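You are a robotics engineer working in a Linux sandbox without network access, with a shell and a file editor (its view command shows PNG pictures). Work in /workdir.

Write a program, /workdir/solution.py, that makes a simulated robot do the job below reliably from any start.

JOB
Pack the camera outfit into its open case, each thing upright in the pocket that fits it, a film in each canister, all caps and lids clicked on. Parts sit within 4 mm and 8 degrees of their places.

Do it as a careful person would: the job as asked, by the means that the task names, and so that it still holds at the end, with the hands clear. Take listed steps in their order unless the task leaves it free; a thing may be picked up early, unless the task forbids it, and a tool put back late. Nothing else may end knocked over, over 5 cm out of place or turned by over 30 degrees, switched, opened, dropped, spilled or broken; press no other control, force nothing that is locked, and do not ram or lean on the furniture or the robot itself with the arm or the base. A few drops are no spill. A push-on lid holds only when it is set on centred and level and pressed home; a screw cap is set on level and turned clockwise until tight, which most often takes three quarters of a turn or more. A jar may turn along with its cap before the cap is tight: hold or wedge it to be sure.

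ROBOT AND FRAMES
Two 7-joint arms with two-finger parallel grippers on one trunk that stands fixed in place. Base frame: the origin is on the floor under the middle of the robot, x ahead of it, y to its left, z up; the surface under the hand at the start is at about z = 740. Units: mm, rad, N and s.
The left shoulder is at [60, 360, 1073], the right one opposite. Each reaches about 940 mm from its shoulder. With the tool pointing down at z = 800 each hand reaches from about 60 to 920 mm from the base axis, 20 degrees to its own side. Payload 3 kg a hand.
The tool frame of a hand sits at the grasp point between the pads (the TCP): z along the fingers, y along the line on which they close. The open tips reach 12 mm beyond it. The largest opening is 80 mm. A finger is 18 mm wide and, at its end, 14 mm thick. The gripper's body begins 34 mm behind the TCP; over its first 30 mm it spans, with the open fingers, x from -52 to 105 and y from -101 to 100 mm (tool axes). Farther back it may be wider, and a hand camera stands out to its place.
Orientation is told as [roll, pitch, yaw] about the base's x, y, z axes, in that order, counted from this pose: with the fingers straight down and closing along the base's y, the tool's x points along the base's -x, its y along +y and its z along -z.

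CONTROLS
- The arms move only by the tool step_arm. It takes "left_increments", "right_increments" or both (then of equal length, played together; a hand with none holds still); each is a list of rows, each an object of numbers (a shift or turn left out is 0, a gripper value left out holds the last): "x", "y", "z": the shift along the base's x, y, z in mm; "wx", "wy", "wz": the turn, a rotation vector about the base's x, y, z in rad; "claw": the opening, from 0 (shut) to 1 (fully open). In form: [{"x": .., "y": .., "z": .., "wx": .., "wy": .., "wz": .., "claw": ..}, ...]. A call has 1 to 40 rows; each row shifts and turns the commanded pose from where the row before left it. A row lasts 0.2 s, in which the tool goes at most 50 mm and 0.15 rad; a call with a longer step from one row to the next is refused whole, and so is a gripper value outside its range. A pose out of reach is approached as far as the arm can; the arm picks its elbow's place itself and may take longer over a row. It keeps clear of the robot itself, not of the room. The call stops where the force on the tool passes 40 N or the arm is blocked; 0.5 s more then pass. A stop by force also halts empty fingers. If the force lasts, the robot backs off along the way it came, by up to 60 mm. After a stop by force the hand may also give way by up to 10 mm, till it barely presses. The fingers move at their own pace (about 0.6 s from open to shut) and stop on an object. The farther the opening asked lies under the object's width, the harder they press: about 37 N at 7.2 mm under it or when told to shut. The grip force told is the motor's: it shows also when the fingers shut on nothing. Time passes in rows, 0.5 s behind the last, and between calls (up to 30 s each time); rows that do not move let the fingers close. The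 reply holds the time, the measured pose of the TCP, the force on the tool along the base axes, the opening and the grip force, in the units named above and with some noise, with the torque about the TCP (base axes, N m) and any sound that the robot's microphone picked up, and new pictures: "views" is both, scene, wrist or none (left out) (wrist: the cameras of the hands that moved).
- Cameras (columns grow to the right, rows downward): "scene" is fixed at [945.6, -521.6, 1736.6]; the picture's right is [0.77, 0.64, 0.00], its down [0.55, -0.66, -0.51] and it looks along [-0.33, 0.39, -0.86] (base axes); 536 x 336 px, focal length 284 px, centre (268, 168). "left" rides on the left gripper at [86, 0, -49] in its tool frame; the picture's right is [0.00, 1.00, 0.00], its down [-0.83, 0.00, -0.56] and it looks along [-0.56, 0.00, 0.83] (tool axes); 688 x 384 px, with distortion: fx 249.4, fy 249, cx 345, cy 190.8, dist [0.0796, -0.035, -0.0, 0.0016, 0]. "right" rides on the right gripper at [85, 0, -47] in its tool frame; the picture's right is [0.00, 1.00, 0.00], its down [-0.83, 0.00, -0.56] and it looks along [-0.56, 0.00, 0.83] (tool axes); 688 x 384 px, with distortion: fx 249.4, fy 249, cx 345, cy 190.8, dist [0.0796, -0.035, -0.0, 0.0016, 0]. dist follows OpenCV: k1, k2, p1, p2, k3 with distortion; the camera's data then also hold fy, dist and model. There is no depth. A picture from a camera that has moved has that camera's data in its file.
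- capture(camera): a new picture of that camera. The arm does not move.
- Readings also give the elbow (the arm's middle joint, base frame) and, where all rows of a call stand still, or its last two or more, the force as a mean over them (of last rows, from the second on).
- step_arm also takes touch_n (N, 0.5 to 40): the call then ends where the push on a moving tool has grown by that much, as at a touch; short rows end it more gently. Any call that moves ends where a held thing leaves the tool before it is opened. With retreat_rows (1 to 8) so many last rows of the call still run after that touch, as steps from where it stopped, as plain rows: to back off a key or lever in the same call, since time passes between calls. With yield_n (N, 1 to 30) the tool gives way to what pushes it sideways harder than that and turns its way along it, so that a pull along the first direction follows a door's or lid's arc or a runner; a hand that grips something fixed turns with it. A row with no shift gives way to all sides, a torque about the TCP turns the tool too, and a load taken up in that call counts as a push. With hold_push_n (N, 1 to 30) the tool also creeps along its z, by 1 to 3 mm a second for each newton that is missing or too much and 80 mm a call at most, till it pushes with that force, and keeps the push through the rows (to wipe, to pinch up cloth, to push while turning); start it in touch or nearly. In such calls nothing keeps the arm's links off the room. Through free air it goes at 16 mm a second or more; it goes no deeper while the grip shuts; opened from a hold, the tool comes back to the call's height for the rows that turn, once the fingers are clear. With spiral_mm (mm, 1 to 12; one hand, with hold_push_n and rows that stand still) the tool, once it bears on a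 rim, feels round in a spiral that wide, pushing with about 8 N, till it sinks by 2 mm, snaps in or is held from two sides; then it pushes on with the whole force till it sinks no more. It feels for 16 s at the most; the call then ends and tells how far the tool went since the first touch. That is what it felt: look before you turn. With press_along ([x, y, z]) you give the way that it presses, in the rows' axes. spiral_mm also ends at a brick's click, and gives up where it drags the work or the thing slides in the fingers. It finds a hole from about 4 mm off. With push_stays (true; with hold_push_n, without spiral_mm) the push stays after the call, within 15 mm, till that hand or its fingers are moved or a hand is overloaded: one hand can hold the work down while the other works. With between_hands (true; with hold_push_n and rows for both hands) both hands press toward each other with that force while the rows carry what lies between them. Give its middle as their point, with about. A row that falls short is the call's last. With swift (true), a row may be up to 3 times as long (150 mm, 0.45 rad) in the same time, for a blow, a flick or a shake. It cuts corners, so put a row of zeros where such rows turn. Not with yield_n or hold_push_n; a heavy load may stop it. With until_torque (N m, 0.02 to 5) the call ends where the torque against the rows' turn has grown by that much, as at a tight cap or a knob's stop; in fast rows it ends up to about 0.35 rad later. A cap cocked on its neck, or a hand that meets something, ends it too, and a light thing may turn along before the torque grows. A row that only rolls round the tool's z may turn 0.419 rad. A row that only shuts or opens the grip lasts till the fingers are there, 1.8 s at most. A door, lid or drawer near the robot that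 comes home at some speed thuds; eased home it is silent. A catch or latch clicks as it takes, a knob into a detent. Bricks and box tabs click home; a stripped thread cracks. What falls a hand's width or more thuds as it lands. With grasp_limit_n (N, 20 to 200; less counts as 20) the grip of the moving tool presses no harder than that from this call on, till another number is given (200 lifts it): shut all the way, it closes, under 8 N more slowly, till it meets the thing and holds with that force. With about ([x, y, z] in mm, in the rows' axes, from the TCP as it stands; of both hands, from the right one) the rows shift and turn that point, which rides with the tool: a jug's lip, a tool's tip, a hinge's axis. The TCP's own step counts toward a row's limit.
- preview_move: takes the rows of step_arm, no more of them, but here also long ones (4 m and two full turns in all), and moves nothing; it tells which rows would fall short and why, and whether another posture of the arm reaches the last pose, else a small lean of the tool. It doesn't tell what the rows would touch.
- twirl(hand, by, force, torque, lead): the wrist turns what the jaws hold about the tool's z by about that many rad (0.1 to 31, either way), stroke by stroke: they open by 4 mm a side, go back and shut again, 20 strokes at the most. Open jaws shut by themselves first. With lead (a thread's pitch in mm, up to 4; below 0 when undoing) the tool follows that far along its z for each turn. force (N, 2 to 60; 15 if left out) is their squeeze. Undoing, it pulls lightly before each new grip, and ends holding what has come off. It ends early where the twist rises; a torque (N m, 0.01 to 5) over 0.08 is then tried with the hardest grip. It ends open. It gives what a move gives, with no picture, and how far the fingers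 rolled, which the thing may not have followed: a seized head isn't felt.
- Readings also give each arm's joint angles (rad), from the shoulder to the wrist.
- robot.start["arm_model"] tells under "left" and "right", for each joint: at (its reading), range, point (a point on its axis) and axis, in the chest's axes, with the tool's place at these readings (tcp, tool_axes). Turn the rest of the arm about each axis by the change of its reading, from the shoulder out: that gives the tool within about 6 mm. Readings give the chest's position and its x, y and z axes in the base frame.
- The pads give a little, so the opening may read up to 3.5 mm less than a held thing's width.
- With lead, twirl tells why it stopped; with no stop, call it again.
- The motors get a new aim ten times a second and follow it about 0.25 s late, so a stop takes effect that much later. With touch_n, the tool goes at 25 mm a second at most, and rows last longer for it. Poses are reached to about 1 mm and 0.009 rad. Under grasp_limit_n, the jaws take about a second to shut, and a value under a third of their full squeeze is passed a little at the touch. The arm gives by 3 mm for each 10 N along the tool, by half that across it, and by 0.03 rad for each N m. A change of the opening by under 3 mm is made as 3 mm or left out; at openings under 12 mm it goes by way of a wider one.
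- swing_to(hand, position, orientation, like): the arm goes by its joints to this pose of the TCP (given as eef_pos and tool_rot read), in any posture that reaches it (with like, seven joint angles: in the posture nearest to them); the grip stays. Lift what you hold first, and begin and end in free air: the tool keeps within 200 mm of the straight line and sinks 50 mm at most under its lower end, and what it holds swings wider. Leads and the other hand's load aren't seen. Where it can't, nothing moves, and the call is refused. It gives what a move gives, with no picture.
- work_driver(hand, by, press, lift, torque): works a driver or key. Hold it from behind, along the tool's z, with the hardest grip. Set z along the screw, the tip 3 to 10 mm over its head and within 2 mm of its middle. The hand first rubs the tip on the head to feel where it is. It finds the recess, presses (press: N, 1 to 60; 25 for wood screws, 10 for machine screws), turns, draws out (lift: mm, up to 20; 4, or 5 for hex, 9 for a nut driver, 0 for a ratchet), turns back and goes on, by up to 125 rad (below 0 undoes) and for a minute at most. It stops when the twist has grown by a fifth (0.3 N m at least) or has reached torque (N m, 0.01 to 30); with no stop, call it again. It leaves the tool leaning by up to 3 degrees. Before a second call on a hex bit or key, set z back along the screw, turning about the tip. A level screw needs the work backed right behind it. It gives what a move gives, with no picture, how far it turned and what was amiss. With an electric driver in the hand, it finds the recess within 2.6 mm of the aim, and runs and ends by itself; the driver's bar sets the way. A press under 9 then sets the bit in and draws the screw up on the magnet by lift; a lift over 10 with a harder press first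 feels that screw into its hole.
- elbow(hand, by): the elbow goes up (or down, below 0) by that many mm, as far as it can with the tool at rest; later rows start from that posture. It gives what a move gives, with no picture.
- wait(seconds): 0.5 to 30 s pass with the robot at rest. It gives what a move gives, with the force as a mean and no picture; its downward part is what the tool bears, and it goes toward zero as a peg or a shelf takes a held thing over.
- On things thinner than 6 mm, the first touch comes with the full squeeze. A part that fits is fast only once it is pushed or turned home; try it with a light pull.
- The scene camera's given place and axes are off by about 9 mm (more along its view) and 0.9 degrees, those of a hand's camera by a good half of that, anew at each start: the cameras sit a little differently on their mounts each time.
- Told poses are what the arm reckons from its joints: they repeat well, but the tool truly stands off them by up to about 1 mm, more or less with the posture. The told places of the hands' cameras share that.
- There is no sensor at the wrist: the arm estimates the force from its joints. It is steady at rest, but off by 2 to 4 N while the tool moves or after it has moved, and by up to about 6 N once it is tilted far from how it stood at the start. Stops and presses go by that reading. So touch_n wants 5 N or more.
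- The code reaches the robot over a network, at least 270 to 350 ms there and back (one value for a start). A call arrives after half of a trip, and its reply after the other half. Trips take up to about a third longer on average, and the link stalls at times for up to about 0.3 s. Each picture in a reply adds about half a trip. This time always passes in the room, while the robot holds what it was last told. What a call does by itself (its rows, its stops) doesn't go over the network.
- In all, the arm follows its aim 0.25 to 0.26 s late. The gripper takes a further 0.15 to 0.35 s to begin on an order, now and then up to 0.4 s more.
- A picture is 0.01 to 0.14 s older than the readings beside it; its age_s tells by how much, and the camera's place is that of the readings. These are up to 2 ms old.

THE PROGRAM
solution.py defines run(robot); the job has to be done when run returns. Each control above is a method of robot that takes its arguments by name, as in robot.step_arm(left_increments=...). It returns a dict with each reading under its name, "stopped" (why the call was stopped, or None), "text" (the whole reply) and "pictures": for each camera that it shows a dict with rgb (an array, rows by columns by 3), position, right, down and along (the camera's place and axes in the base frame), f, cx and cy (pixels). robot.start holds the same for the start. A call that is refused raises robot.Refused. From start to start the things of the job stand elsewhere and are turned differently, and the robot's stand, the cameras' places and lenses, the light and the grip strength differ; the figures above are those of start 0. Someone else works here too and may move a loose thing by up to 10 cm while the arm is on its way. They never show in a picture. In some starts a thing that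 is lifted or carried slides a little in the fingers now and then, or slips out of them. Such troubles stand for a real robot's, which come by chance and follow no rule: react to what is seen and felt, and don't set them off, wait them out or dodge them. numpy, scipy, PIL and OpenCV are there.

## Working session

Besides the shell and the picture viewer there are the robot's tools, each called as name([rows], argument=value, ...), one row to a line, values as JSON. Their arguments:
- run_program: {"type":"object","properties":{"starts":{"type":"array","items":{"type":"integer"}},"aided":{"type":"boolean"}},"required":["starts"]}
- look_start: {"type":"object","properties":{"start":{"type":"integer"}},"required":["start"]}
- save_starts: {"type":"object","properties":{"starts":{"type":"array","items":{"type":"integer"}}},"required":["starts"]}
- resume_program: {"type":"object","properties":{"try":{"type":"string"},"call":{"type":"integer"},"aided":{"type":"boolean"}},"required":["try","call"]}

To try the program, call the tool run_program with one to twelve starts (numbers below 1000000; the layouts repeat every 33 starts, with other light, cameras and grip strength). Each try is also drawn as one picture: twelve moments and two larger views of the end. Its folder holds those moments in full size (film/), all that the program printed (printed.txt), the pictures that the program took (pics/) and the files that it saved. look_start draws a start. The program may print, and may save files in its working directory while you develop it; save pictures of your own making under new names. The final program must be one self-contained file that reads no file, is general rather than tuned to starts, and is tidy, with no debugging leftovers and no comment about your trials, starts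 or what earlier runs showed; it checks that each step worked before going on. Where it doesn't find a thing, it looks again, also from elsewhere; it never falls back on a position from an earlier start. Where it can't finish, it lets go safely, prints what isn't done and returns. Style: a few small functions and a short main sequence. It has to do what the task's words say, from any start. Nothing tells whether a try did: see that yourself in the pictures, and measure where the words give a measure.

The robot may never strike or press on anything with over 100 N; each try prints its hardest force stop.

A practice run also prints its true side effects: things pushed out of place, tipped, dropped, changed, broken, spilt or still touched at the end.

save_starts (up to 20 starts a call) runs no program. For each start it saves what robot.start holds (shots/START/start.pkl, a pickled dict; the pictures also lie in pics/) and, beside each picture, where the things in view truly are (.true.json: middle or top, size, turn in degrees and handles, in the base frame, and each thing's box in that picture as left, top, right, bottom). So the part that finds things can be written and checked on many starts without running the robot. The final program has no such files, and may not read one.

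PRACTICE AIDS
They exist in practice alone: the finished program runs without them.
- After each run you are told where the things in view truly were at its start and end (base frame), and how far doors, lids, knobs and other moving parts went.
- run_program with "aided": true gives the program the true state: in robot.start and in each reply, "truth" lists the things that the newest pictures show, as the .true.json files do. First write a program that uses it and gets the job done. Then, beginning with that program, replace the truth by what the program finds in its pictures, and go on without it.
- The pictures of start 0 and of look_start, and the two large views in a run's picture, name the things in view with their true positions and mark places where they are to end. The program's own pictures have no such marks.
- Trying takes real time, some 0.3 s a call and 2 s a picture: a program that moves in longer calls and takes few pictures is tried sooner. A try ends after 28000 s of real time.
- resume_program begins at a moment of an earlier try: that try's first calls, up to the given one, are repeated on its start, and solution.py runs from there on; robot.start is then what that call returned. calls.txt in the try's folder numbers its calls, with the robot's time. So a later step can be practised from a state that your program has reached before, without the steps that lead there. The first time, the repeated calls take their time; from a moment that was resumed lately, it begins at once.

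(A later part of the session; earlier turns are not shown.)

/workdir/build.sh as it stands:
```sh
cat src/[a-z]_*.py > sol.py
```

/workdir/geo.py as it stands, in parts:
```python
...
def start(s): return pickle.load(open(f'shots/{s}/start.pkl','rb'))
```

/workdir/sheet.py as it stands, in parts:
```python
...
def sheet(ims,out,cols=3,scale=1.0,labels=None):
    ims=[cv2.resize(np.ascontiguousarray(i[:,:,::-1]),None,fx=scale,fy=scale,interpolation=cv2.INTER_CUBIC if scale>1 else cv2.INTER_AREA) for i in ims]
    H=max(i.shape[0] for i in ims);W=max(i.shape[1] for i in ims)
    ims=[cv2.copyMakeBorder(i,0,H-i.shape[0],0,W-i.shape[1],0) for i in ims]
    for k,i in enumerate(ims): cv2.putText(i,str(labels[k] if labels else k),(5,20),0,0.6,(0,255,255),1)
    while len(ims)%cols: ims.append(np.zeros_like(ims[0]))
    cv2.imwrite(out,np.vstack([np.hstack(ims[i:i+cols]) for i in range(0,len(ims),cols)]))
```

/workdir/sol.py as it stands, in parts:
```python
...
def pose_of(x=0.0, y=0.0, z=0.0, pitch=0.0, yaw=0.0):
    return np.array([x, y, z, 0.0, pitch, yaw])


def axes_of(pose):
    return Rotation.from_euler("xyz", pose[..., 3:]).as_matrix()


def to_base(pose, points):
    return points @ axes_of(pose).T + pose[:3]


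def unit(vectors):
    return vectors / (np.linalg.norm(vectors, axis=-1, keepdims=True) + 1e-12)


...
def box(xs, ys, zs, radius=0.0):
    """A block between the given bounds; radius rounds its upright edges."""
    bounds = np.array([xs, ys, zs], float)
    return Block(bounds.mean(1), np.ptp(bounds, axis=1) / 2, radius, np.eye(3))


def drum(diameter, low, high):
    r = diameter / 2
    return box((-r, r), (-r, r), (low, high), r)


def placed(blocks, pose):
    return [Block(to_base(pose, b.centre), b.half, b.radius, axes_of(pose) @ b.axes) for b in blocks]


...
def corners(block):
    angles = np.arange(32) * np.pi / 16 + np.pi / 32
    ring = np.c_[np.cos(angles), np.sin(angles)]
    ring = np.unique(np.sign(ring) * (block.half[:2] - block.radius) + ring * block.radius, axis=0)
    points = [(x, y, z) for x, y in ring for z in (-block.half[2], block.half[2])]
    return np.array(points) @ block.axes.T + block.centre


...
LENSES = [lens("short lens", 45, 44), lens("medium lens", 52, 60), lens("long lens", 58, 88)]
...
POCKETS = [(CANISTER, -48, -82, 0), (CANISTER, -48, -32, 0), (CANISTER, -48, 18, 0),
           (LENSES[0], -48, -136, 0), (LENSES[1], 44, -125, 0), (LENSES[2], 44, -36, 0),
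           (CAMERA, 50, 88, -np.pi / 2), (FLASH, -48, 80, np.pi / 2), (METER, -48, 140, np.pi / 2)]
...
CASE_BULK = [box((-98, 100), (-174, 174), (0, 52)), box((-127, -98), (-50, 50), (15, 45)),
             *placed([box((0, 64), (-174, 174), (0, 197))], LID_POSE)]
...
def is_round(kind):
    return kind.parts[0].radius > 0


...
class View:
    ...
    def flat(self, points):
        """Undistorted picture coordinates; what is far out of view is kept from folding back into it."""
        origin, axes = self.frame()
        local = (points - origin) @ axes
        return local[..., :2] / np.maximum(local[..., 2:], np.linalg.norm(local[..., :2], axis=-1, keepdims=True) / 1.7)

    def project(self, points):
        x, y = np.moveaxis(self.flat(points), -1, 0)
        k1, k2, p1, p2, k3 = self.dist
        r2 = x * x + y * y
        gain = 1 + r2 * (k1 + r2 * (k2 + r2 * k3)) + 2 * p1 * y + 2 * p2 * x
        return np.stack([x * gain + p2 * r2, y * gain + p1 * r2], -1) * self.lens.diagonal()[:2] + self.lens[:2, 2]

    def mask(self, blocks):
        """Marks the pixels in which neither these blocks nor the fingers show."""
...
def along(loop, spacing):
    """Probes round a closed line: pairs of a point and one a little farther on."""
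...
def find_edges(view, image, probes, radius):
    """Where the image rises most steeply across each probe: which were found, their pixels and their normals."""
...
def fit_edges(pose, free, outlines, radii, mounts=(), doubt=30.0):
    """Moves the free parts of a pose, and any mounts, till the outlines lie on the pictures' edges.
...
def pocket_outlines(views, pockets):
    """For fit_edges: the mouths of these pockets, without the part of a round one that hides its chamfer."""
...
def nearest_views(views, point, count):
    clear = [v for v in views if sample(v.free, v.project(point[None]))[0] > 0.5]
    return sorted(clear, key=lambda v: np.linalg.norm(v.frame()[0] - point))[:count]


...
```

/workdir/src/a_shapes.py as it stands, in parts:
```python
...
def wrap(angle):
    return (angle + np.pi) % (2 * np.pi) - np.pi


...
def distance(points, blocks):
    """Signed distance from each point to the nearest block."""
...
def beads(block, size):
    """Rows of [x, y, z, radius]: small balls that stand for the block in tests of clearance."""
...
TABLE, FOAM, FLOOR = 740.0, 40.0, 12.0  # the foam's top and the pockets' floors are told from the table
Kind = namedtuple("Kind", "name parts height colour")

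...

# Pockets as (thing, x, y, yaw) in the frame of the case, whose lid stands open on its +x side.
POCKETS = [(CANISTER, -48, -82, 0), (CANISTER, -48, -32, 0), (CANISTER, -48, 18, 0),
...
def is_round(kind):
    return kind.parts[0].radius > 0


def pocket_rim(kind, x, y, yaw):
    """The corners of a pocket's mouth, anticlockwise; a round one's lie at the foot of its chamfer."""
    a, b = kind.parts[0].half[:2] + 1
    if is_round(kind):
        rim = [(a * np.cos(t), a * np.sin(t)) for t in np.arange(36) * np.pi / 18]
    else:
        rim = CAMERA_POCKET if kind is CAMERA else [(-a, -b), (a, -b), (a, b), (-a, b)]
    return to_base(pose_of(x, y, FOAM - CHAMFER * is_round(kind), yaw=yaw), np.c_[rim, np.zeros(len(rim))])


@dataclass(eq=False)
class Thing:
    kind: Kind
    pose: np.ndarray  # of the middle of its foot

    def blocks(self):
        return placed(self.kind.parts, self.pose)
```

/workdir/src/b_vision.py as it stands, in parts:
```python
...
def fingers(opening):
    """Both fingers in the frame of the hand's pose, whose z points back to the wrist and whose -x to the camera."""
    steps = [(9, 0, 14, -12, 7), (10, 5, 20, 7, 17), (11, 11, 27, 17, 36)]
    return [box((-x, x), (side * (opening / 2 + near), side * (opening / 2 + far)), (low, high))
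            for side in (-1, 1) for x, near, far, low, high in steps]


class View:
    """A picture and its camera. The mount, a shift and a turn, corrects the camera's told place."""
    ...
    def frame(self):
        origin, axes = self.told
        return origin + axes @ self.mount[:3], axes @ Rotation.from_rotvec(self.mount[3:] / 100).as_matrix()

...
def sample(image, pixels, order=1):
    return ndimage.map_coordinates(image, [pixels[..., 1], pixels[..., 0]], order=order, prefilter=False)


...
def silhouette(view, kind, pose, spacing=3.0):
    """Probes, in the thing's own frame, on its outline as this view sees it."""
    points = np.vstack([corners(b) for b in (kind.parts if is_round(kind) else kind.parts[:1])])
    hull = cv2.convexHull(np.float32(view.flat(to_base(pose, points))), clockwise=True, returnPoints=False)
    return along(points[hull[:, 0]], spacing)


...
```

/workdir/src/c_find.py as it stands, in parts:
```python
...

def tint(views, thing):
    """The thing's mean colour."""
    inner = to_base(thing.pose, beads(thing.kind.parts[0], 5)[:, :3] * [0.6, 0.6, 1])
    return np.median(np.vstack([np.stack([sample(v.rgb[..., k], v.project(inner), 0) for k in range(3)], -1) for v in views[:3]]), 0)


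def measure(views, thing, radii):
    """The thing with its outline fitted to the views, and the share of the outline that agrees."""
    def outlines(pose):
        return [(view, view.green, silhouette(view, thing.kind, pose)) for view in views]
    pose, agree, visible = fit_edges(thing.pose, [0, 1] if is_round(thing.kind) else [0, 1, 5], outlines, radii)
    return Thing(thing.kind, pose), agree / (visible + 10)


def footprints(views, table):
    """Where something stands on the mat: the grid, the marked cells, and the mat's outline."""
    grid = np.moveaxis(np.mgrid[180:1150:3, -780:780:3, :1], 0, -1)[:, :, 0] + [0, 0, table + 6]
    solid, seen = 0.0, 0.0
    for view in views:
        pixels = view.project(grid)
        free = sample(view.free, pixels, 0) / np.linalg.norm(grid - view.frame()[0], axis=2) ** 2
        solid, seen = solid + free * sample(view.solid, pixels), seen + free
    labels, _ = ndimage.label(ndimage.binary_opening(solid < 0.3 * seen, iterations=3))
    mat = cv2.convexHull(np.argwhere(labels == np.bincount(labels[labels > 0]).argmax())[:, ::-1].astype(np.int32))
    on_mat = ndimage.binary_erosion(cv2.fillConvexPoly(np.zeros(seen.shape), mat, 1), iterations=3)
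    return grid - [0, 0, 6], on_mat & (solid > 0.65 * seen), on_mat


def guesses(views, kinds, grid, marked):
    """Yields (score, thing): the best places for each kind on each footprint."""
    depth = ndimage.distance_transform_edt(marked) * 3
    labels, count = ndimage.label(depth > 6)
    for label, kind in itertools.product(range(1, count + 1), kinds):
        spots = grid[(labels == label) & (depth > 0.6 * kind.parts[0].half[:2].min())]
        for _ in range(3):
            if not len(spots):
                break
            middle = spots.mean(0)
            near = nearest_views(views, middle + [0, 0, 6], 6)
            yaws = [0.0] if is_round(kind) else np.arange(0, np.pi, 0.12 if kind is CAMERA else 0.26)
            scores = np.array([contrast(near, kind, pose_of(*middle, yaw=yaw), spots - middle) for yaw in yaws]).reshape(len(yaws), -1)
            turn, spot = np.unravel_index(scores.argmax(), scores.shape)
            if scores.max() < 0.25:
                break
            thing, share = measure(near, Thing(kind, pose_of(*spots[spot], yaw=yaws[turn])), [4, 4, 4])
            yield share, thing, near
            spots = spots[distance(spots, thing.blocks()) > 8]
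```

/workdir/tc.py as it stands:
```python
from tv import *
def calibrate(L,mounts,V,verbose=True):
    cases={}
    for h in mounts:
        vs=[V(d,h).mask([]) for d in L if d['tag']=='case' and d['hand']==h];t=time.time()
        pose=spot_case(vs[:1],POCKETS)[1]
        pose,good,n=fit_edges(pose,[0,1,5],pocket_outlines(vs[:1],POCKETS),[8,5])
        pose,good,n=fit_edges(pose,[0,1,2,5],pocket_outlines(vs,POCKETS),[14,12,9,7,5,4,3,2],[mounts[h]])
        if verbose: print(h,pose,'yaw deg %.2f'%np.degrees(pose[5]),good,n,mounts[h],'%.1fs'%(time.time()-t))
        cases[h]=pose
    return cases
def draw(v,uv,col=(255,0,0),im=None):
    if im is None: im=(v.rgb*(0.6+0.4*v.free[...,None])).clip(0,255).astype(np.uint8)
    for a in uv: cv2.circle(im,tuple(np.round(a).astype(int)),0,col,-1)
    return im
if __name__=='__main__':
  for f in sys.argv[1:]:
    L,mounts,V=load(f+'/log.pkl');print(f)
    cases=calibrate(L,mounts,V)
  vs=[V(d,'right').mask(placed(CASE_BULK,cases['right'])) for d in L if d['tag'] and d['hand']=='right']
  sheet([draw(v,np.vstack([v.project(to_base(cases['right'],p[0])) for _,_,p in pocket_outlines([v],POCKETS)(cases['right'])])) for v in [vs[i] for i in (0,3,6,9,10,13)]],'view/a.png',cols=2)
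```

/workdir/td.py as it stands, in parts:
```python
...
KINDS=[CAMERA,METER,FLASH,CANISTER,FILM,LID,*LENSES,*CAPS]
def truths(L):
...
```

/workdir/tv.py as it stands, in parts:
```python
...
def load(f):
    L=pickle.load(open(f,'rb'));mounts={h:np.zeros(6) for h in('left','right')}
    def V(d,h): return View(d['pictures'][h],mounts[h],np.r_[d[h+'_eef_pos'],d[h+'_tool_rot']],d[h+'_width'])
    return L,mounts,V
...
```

View /workdir/view/a.png

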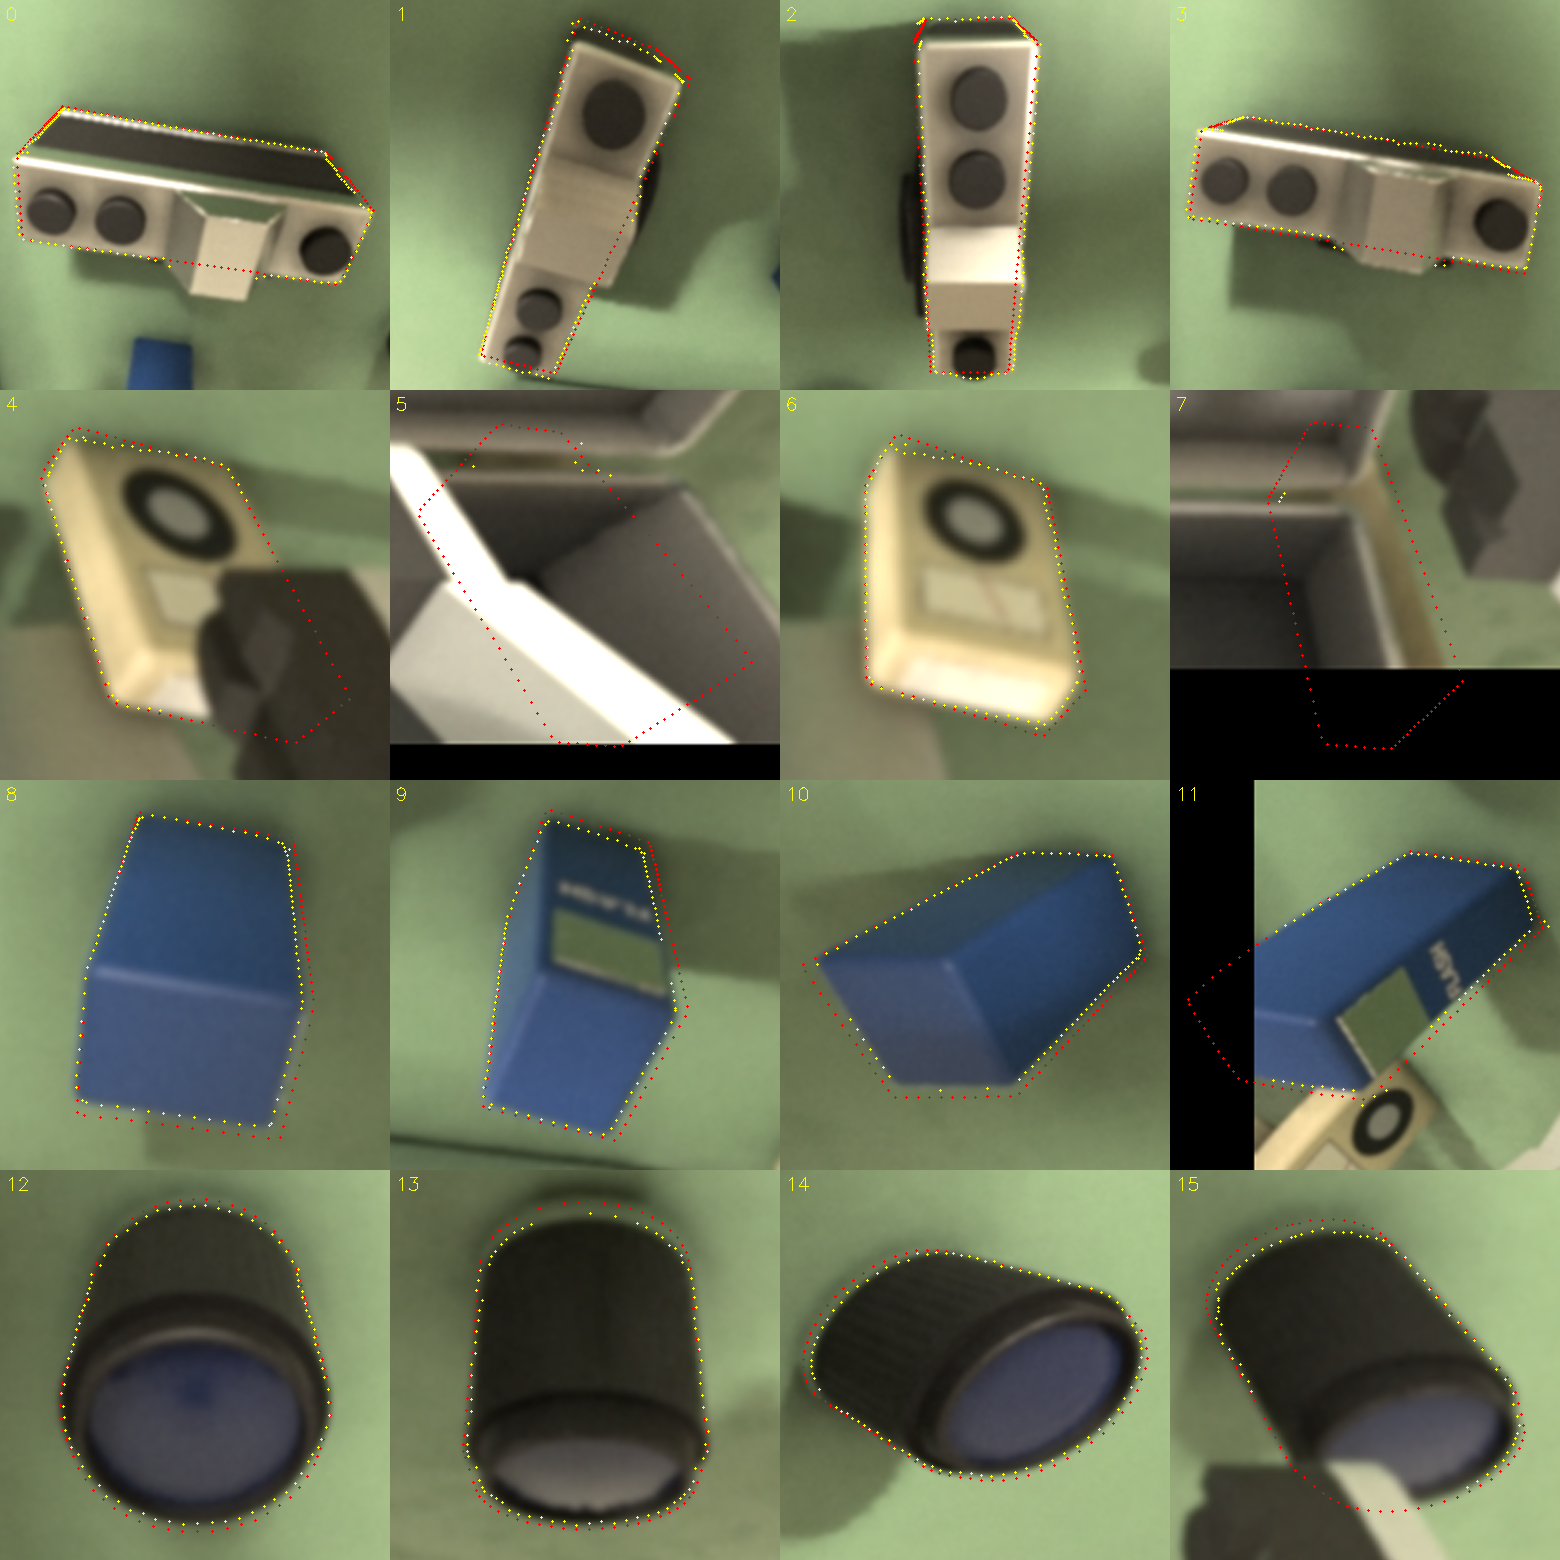

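```bash
cd /workdir && cat > ts.py <<'E'
from td import *
import sol
data=[]
for f in ['runs/004_start0']+sorted(glob.glob('runs/010_*')):
    L,mounts,V=load(f+'/log.pkl')
    if '004' in f:
        cases={}
        for h in mounts:
            vs=[V(d,h).mask([]) for d in L if d['tag']=='case' and d['hand']==h]
            cases[h]=fit_edges(pose_of(656,-15,740),[0,1,2,5],pocket_outlines(vs,POCKETS),[14,12,9,7,5,4,3,2],[mounts[h]])[0]
    else: cases=calibrate(L,mounts,V,False)
    vs=[V(d,d['hand']).mask(placed(CASE_BULK,cases[d['hand']])) for d in L if d.get('pictures') and d['hand'] in d['pictures']]
    for t in truths(L):
        near=nearest_views(vs,t.pose[:3]+[0,0,20],6);data.append((t,near))
    for v in vs: v.blue=v.solid=v.rgb=None
def shape(k,p):
    if is_round(k): r,z0,z1,r2,z2=p;return [drum(2*r,z0,z1),drum(2*r2,z1,z2)]
    a,b,z0,z1,c=p;c=abs(c);return [box((-a,a),(-b,b),(z0+c*.6,z1-c*.6),c+.01),box((-a+c*.6,a-c*.6),(-b+c*.6,b-c*.6),(z0,z1),.4*c+.01)]
def hull(v,pts,pose):
    uv=v.project(to_base(pose,pts));i=cv2.convexHull(np.float32(v.flat(to_base(pose,pts))),clockwise=True,returnPoints=False)[:,0];return i
for k in KINDS:
    D=[(t.pose.copy(),near,t) for t,near in data if t.kind is k][:6]
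    h=k.parts[0].half
    p=np.array([h[0],2,k.height-(8 if k in LENSES else 1),h[0]-(3 if k in LENSES else 1),k.height] if is_round(k) else [h[0],h[1],0,2*h[2],2.],float);p0=p.copy()
    x=np.r_[p,np.zeros(3*len(D))]
    for rad in (4,4,3,3):
        M=[]
        for j,(pose,near,t) in enumerate(D):
            ps=pose+[*x[5+3*j:7+3*j],0,0,0,x[7+3*j]/100];pts=np.vstack([corners(b) for b in shape(k,x[:5])])
            for v in near:
                i=hull(v,pts,ps);pr=to_base(ps,along(pts[i],3.));s,fd,e,n=find_edges(v,v.green,pr,rad)
                if fd.sum()>3: M.append((j,v,e[fd],n[fd],pr[0][fd]))
        def res(x):
            pts=np.vstack([corners(b) for b in shape(k,x[:5])]);out=[]
            for j,v,e,n,P in M:
                ps=D[j][0]+[*x[5+3*j:7+3*j],0,0,0,x[7+3*j]/100]
                # support function in undistorted coordinates
                key=(id(e));
                if key not in cache:
                    u=cv2.undistortPoints(np.float64(e)[:,None],v.lens,v.dist)[:,0];tt=cv2.undistortPoints(np.float64(e+n[:,::-1]*[1,-1])[:,None],v.lens,v.dist)[:,0]-u;nn=unit(tt[:,::-1]*[1,-1]);nn*=np.sign((nn*n).sum(1))[:,None];cache[key]=u,nn
                u,nn=cache[key];fl=v.flat(to_base(ps,pts));H=fl[cv2.convexHull(np.float32(fl),clockwise=True,returnPoints=False)[:,0]]
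                E=unit(np.roll(H,-1,0)-H);N=E[:,::-1]*[-1,1];out.append(((u[:,None]-H)*N).sum(2).max(1)*249)
            return np.concatenate(out+[(x[:5]-p0)/3,x[5:]/10])
        cache={};r=least_squares(res,x,loss='cauchy',f_scale=.6,max_nfev=10,diff_step=None,x_scale=1,jac='2-point');x=r.x
    print('%-16s'%k.name,p0,'->',x[:5],'med %.2f in %.2f'%(np.median(np.abs(r.fun)),(np.abs(r.fun)<1).mean()),'off',[ (axes_of(D[j][0])[:2,:2].T@x[5+3*j:7+3*j]).round(1).tolist()+[round(x[7+3*j]*.573,1)] for j in range(len(D))] if not is_round(k) else np.abs(x[5:].reshape(-1,3)[:,:2]).max().round(1),flush=True)
E
time python ts.py
```

```text
camera           [64. 17.  0. 64.  2.] -> [63.45 16.48  2.35 69.07  3.83] med 0.43 in 0.81 off [[-0.4, 0.5, np.float64(-0.0)], [-0.2, -0.3, np.float64(-0.5)], [-0.3, 0.7, np.float64(-0.6)], [-0.4, 0.1, np.float64(-0.1)], [0.4, 0.2, np.float64(0.2)]]
light meter      [11. 26.  0. 72.  2.] -> [11.14 25.92  0.26 72.38  4.11] med 0.29 in 0.90 off [[-1.1, 0.9, np.float64(0.8)], [-0.1, 1.7, np.float64(-0.3)], [-1.5, 0.3, np.float64(0.9)], [0.1, 0.6, np.float64(0.4)], [-0.5, -0.6, np.float64(0.4)]]
flash unit       [16. 20.  0. 82.  2.] -> [15.82 19.61  0.46 81.23  3.21] med 0.27 in 0.92 off [[0.7, 1.0, np.float64(-0.3)], [-0.5, -0.4, np.float64(-0.5)], [1.0, -0.4, np.float64(0.3)], [-0.4, 0.4, np.float64(0.4)], [0.1, -0.2, np.float64(0.8)]]
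canister         [16.5  2.  52.  15.5 53. ] -> [16.61  1.23 53.25 15.5  53.  ] med 0.29 in 0.96 off 1.6
film             [12.  2. 41. 11. 42.] -> [11.73  2.77 41.43  5.66 46.49] med 0.44 in 0.84 off 1.2
canister lid     [19.5  2.   9.  18.5 10. ] -> [19.02  0.68  8.8  18.15 10.25] med 0.31 in 0.94 off 1.3
short lens       [22.5  2.  36.  19.5 44. ] -> [22.16  8.28 35.36 17.67 44.11] med 0.41 in 0.81 off 1.0
medium lens      [26.  2. 52. 23. 60.] -> [25.65  8.15 51.5  21.86 59.36] med 0.38 in 0.85 off 0.9
long lens        [29.  2. 80. 26. 88.] -> [28.69  8.24 81.08 28.68 49.2 ] med 0.46 in 0.80 off 1.0
small lens cap   [22.5  2.  11.  21.5 12. ] -> [22.31  0.78 10.99 21.34 11.95] med 0.29 in 0.92 off 1.1
medium lens cap  [26.  2. 11. 25. 12.] -> [25.72  0.66 11.13 25.49 11.62] med 0.33 in 0.89 off 1.3
large lens cap   [29.  2. 11. 28. 12.] -> [28.77  0.34 11.01 28.34 11.66] med 0.33 in 0.87 off 0.8
real	1m21.603s
user	2m26.339s
sys	0m0.878s
```

```bash
cd /workdir && python - <<'E'
s=open('src/a_shapes.py').read()
a=s.index('Kind = namedtuple'); b=s.index('# Pockets as')
s=s[:a]+'''# A kind of thing: its size, the blocks whose hull shows against the mat, the heights at which it is gripped, what juts out.
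Kind = namedtuple("Kind", "name size look grips extras", defaults=[()])


def bevelled(x, y, low, high, bevel):
    cut = 0.6 * bevel
    return [box((-x, x), (-y, y), (low + cut, high - cut), bevel), box((cut - x, x - cut), (cut - y, y - cut), (low, high), bevel - cut)]


def lens(name, width, height, grips):
    return Kind(name, (width, width, height), [drum(width - 0.6, 8, height - 8.5), drum(width - 8.5, 8, height)], grips)


def cap(name, width):
    return Kind(name, (width, width, 12), [drum(width - 0.5, 0.6, 11.5)], (0,))


CAMERA = Kind("camera", (128, 34, 68), bevelled(63.5, 16.5, 2.4, 69, 3.8), (59, 62),
              (box((-15, 39), (-29, 0), (4, 58)), box((-8, 32), (-16, 16), (60, 86)), box((-58, 58), (-9, 9), (60, 77))))
METER = Kind("light meter", (22, 52, 72), bevelled(11, 26, 0, 72, 4), (57, 64))
FLASH = Kind("flash unit", (32, 40, 82), bevelled(15.8, 19.6, 0.5, 81.2, 3.2), (66, 74))
CANISTER = Kind("canister", (33, 33, 53), [drum(33, 1, 53)], (46,))
FILM = Kind("film", (24, 24, 42), [drum(23.5, 2.5, 41.5), drum(11, 3, 46.5)], (45, 38))
LID = Kind("canister lid", (39, 39, 10), [drum(38, 0.5, 9.5)], (0,))
LENSES = [lens("short lens", 45, 44, (42, 32)), lens("medium lens", 52, 60, (47,)), lens("long lens", 58, 88, (68, 76))]
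CAPS = [cap("small lens cap", 45), cap("medium lens cap", 52), cap("large lens cap", 58)]

'''+s[b:]
s=s.replace('''    return kind.parts[0].radius > 0
''','''    return kind.size[0] == kind.size[1]


def parts(kind):
    x, y, height = kind.size
    return [box((-x / 2, x / 2), (-y / 2, y / 2), (0, height), x / 2 * is_round(kind)), *kind.extras]
''')
s=s.replace("kind.parts[0].half[:2] + 1","np.array(kind.size[:2]) / 2 + 1").replace("placed(self.kind.parts, self.pose)","placed(parts(self.kind), self.pose)")
open('src/a_shapes.py','w').write(s)
s=open('src/b_vision.py').read()
s=s.replace("for b in (kind.parts if is_round(kind) else kind.parts[:1])","for b in kind.look")
open('src/b_vision.py','w').write(s)
s=open('src/c_find.py').read()
a=s.index('def tint'); b=s.index('def measure'); s=s[:a]+s[b:]
s=s.replace("0.6 * kind.parts[0].half[:2].min()","0.3 * min(kind.size[:2])").replace("yield share, thing, near","yield share, facing(near, thing)")
s=s.replace('def footprints(','''def facing(views, thing):
    """Turns the camera the right way round: it has a black knob on one side of its middle and the bright prism on the other."""
    spots = to_base(thing.pose, np.array([(x, y, 75) for x in (-25, 25) for y in (-4, 0, 4)]))
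    knob, prism = sum(np.log(sample(v.blue, v.project(spots)) + 10) for v in views).reshape(2, -1).sum(1)
    return Thing(thing.kind, thing.pose + pose_of(yaw=np.pi * (thing.kind is CAMERA and knob > prism)))


def footprints(''')
s+='''def pick_out(found, wanted, known):
    """The best guesses that do not overlap each other or a known thing, as many of each kind as are wanted."""
    wanted, things = list(wanted), []
    for score, thing in sorted(found, key=lambda f: -f[0]):
        core = to_base(thing.pose, beads(parts(thing.kind)[0], 8)[:, :3])
        if score > 0.3 and thing.kind in wanted and distance(core, blocks_of(things + known)).min() > 2:
            wanted.remove(thing.kind)
            things.append(thing)
    return things


'''
open('src/c_find.py','w').write(s)
s=open('src/a_shapes.py').read()
s=s.replace('''Kind = namedtuple("Kind", "name size look grips extras", defaults=[()])
''','').replace('''# A kind of thing: its size, the blocks whose hull shows against the mat, the heights at which it is gripped, what juts out.
''','''

@dataclass(eq=False)
class Kind:
    name: str
    size: tuple
    look: list  # blocks whose hull is what shows against the mat
    grips: tuple  # heights at which to grip it; 0 is as low as the fingers go
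    extras: tuple = ()  # blocks that jut out of it
''')
s+='''def blocks_of(things):
    return [block for thing in things for block in thing.blocks()]


'''
open('src/a_shapes.py','w').write(s)
E
cat > src/d_plan.py <<'E'
# ---------------------------------------------------------------- reach, clearance and paths

SIDES = {"left": 1, "right": -1}
HAND = np.vstack([beads(block, size) for block, size in [
    (box((-21, 21), (-102, 102), (35, 49)), 7), (box((-27, 27), (-103, 103), (42, 100)), 27),  # palm
    (box((-10, 10), (40, 98), (104, 127)), 10), (box((-38, 38), (-92, -30), (112, 160)), 24),  # cable and its socket
    (box((29, 53), (-17, 17), (47, 84)), 7), (box((-115, -73), (-21, 21), (46, 88)), 21),  # block and camera
    (box((-80, -30), (-9, 9), (70, 98)), 9), (drum(92, 100, 290), 46)]])  # stalk and last link


def hand_beads(opening, held=()):
    return np.vstack([HAND] + [beads(b, 4.5) for b in fingers(opening)] + [beads(b, 8) for b in held])


def posture(side, poses):
    """With the elbow up: whether the arm reaches each pose, its last joint's angle, and beads for wrist and forearm."""
    shoulder, axes = np.array([60, 360 * SIDES[side], 1073]), axes_of(poses)
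    back, ahead = axes[..., 2], axes[..., 0]
    centre = poses[:, :3] + 207 * back
    inward = unit(shoulder - centre - back * ((shoulder - centre) * back).sum(1, keepdims=True))
    wrist = centre + 88 * inward
    span, home = np.linalg.norm(shoulder - wrist, axis=1), unit(shoulder - wrist)
    lateral = unit(np.cross(home, [0, 0, 1]))
    bend = np.arccos(np.clip((span ** 2 + 47620) / (785.6 * span), -1, 1))[:, None] + 0.21
    forearm = home * np.cos(bend) + np.cross(lateral, home) * np.sin(bend)
    flex = np.arctan2((forearm * inward).sum(1), (forearm * back).sum(1))
    heading = np.arctan2(-home[:, 1], -home[:, 0]) - poses[:, 5]
    twist = np.arctan2((np.cross(inward, ahead) * back).sum(1), -(inward * ahead).sum(1))
    twist = -SIDES[side] * (heading + wrap(twist - heading))
    reached = (span < 717.5) & (span > 280) & (flex > -0.35) & (twist > -3.5) & (twist < 1.85)
    bulge = unit(np.cross(inward, back))
    links = [np.c_[wrist + f * forearm + b * bulge, np.full(len(poses), r)]
             for f, b, r in ((0, 0, 68), (0, 70, 72), (70, 75, 55), (140, 70, 55), (210, 0, 72), (280, 0, 72))]
    return reached, twist, np.stack(links, 1)


def clearance(side, poses, hand, blocks):
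    """The least gap between the arm and the blocks at each pose; -inf where it is out of reach."""
    reached, _, links = posture(side, poses)
    gaps = np.full(len(poses), -np.inf)
    if reached.any():
        poses, links = poses[reached], links[reached]
        points = np.concatenate([hand[:, :3] @ axes_of(poses).transpose(0, 2, 1) + poses[:, None, :3], links[..., :3]], 1)
        radii = np.r_[hand[:, 3], links[0, :, 3]]
        low, high = (points - radii[:, None]).min((0, 1)), (points + radii[:, None]).max((0, 1))
        near = [b for b in blocks if (np.abs(b.centre - (low + high) / 2) < np.abs(b.axes) @ b.half + (high - low) / 2 + 20).all()]
        gaps[reached] = (distance(points, near) - radii).min(1).clip(None, 20)
    return gaps


def length(shift):
    """How far the hand's parts move in such a change of pose."""
    return np.linalg.norm(shift[..., :3], axis=-1) + 110 * np.linalg.norm(shift[..., 3:], axis=-1)


def route(side, start, goal, hand, blocks):
    """Waypoints of a short, low and clear path from start to goal, or None."""
    ends = [start, goal] + [p + pose_of(x, 0, z) for p in (start, goal) for x in (0, -50) for z in (20, 45, 75, 115, 170, 250)]
    ys = np.arange(min(start[1], goal[1]) - 140, max(start[1], goal[1]) + 180, 90)
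    vias = [np.r_[x, y, z, p[3:]] for p in (start, goal) for x in range(420, 830, 100) for y in ys for z in TABLE + np.array([130, 190, 290])]
    nodes = np.array(ends + vias)
    least = np.minimum(clearance(side, nodes[:2], hand, blocks), 2) - 1

    def clear(poses):
        margin = (least + 0.2 * length(poses[:, None] - nodes[:2])).min(1).clip(None, 14)
        return clearance(side, poses, hand, blocks) > margin

    keep = np.r_[True, True, clear(nodes[2:])]
    count, nodes = keep[:len(ends)].sum(), nodes[keep]
    height = (nodes[:, 2] + nodes[:, 2, None]) / 2 - TABLE
    cost = length(nodes - nodes[:, None]) * (1 + height / 400) + 30
    cost[count:, count:] = 0
    passed = set()
    for _ in range(500):
        before = dijkstra(cost, indices=1, return_predecessors=True)[1]
        if before[0] < 0:
            return None
        path = [0]
        while path[-1] != 1:
            path.append(before[path[-1]])
        for a, b in set(zip(path, path[1:])) - passed:
            if clear(np.linspace(nodes[a], nodes[b], int(length(nodes[a] - nodes[b]) / 10) + 3)[1:-1]).all():
                passed.add((a, b))
            else:
                cost[a, b] = cost[b, a] = 0
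        if passed.issuperset(zip(path, path[1:])):
            return nodes[path[1:]]
    return None


E
sh build.sh; cat > tb.py <<'E'
from tc import *
ims=[]
for f,i,c in(('runs/009_start0',None,'left'),):
    L,mounts,V=load(f+'/log.pkl');mounts['left'][:]=[-0.79,1.47,6.65,.36,.36,-.37]
    D=[d for d in L if d['tag']=='hand']
    def show(v,d,hs):
        im=cv2.resize(v.rgb.clip(0,255).astype(np.uint8),None,fx=1.2,fy=1.2)
        for h in hs:
            p=np.r_[d[h+'_eef_pos'],d[h+'_tool_rot']];B=hand_beads(d[h+'_width']);B[:,:3]=to_base(p,B[:,:3]);B=np.vstack([B,posture(h,p[None])[2][0]])
            m=np.zeros(im.shape[:2],np.uint8)
            for b in B: cv2.circle(m,tuple((v.project(b[:3])*1.2).round().astype(int)),int(round(1.2*b[3]*v.lens[0,0]/((b[:3]-v.frame()[0])@v.frame()[1][:,2]))),1,-1)
            cv2.drawContours(im,cv2.findContours(m,cv2.RETR_LIST,1)[0],-1,(255,0,0),1)
        return im
    ims=[show(V(D[i],'left'),D[i],['right']) for i in (0,2,6)]
    for s in (0,5,9):
        d=pickle.load(open(f'shots/{s}/start.pkl','rb'));ims.append(show(View(d['pictures']['scene'],np.zeros(6)),d,['left','right']))
sheet(ims,'view/a.png',cols=2);print(len(HAND),len(hand_beads(40)))
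E
python tb.py; python td.py runs/010_start15 2>&1 | tail -3
```

```text
91 175
    print('%-16s'%t.kind.name,t.pose[:2].round(),tint(nearest_views(vs,t.pose[:3]+[0,0,6],3),t).round(),'|',' | '.join('%s %.2f %s %s'%(x[1].kind.name,x[0],(x[1].pose-t.pose)[:2].round(1),'' if is_round(x[1].kind) else '%.1f'%np.degrees(wrap(2*(x[1].pose-t.pose)[5])/2)) for x in g[:2]))
                                                 ^^^^
NameError: name 'tint' is not defined. Did you mean: 'int'?
```

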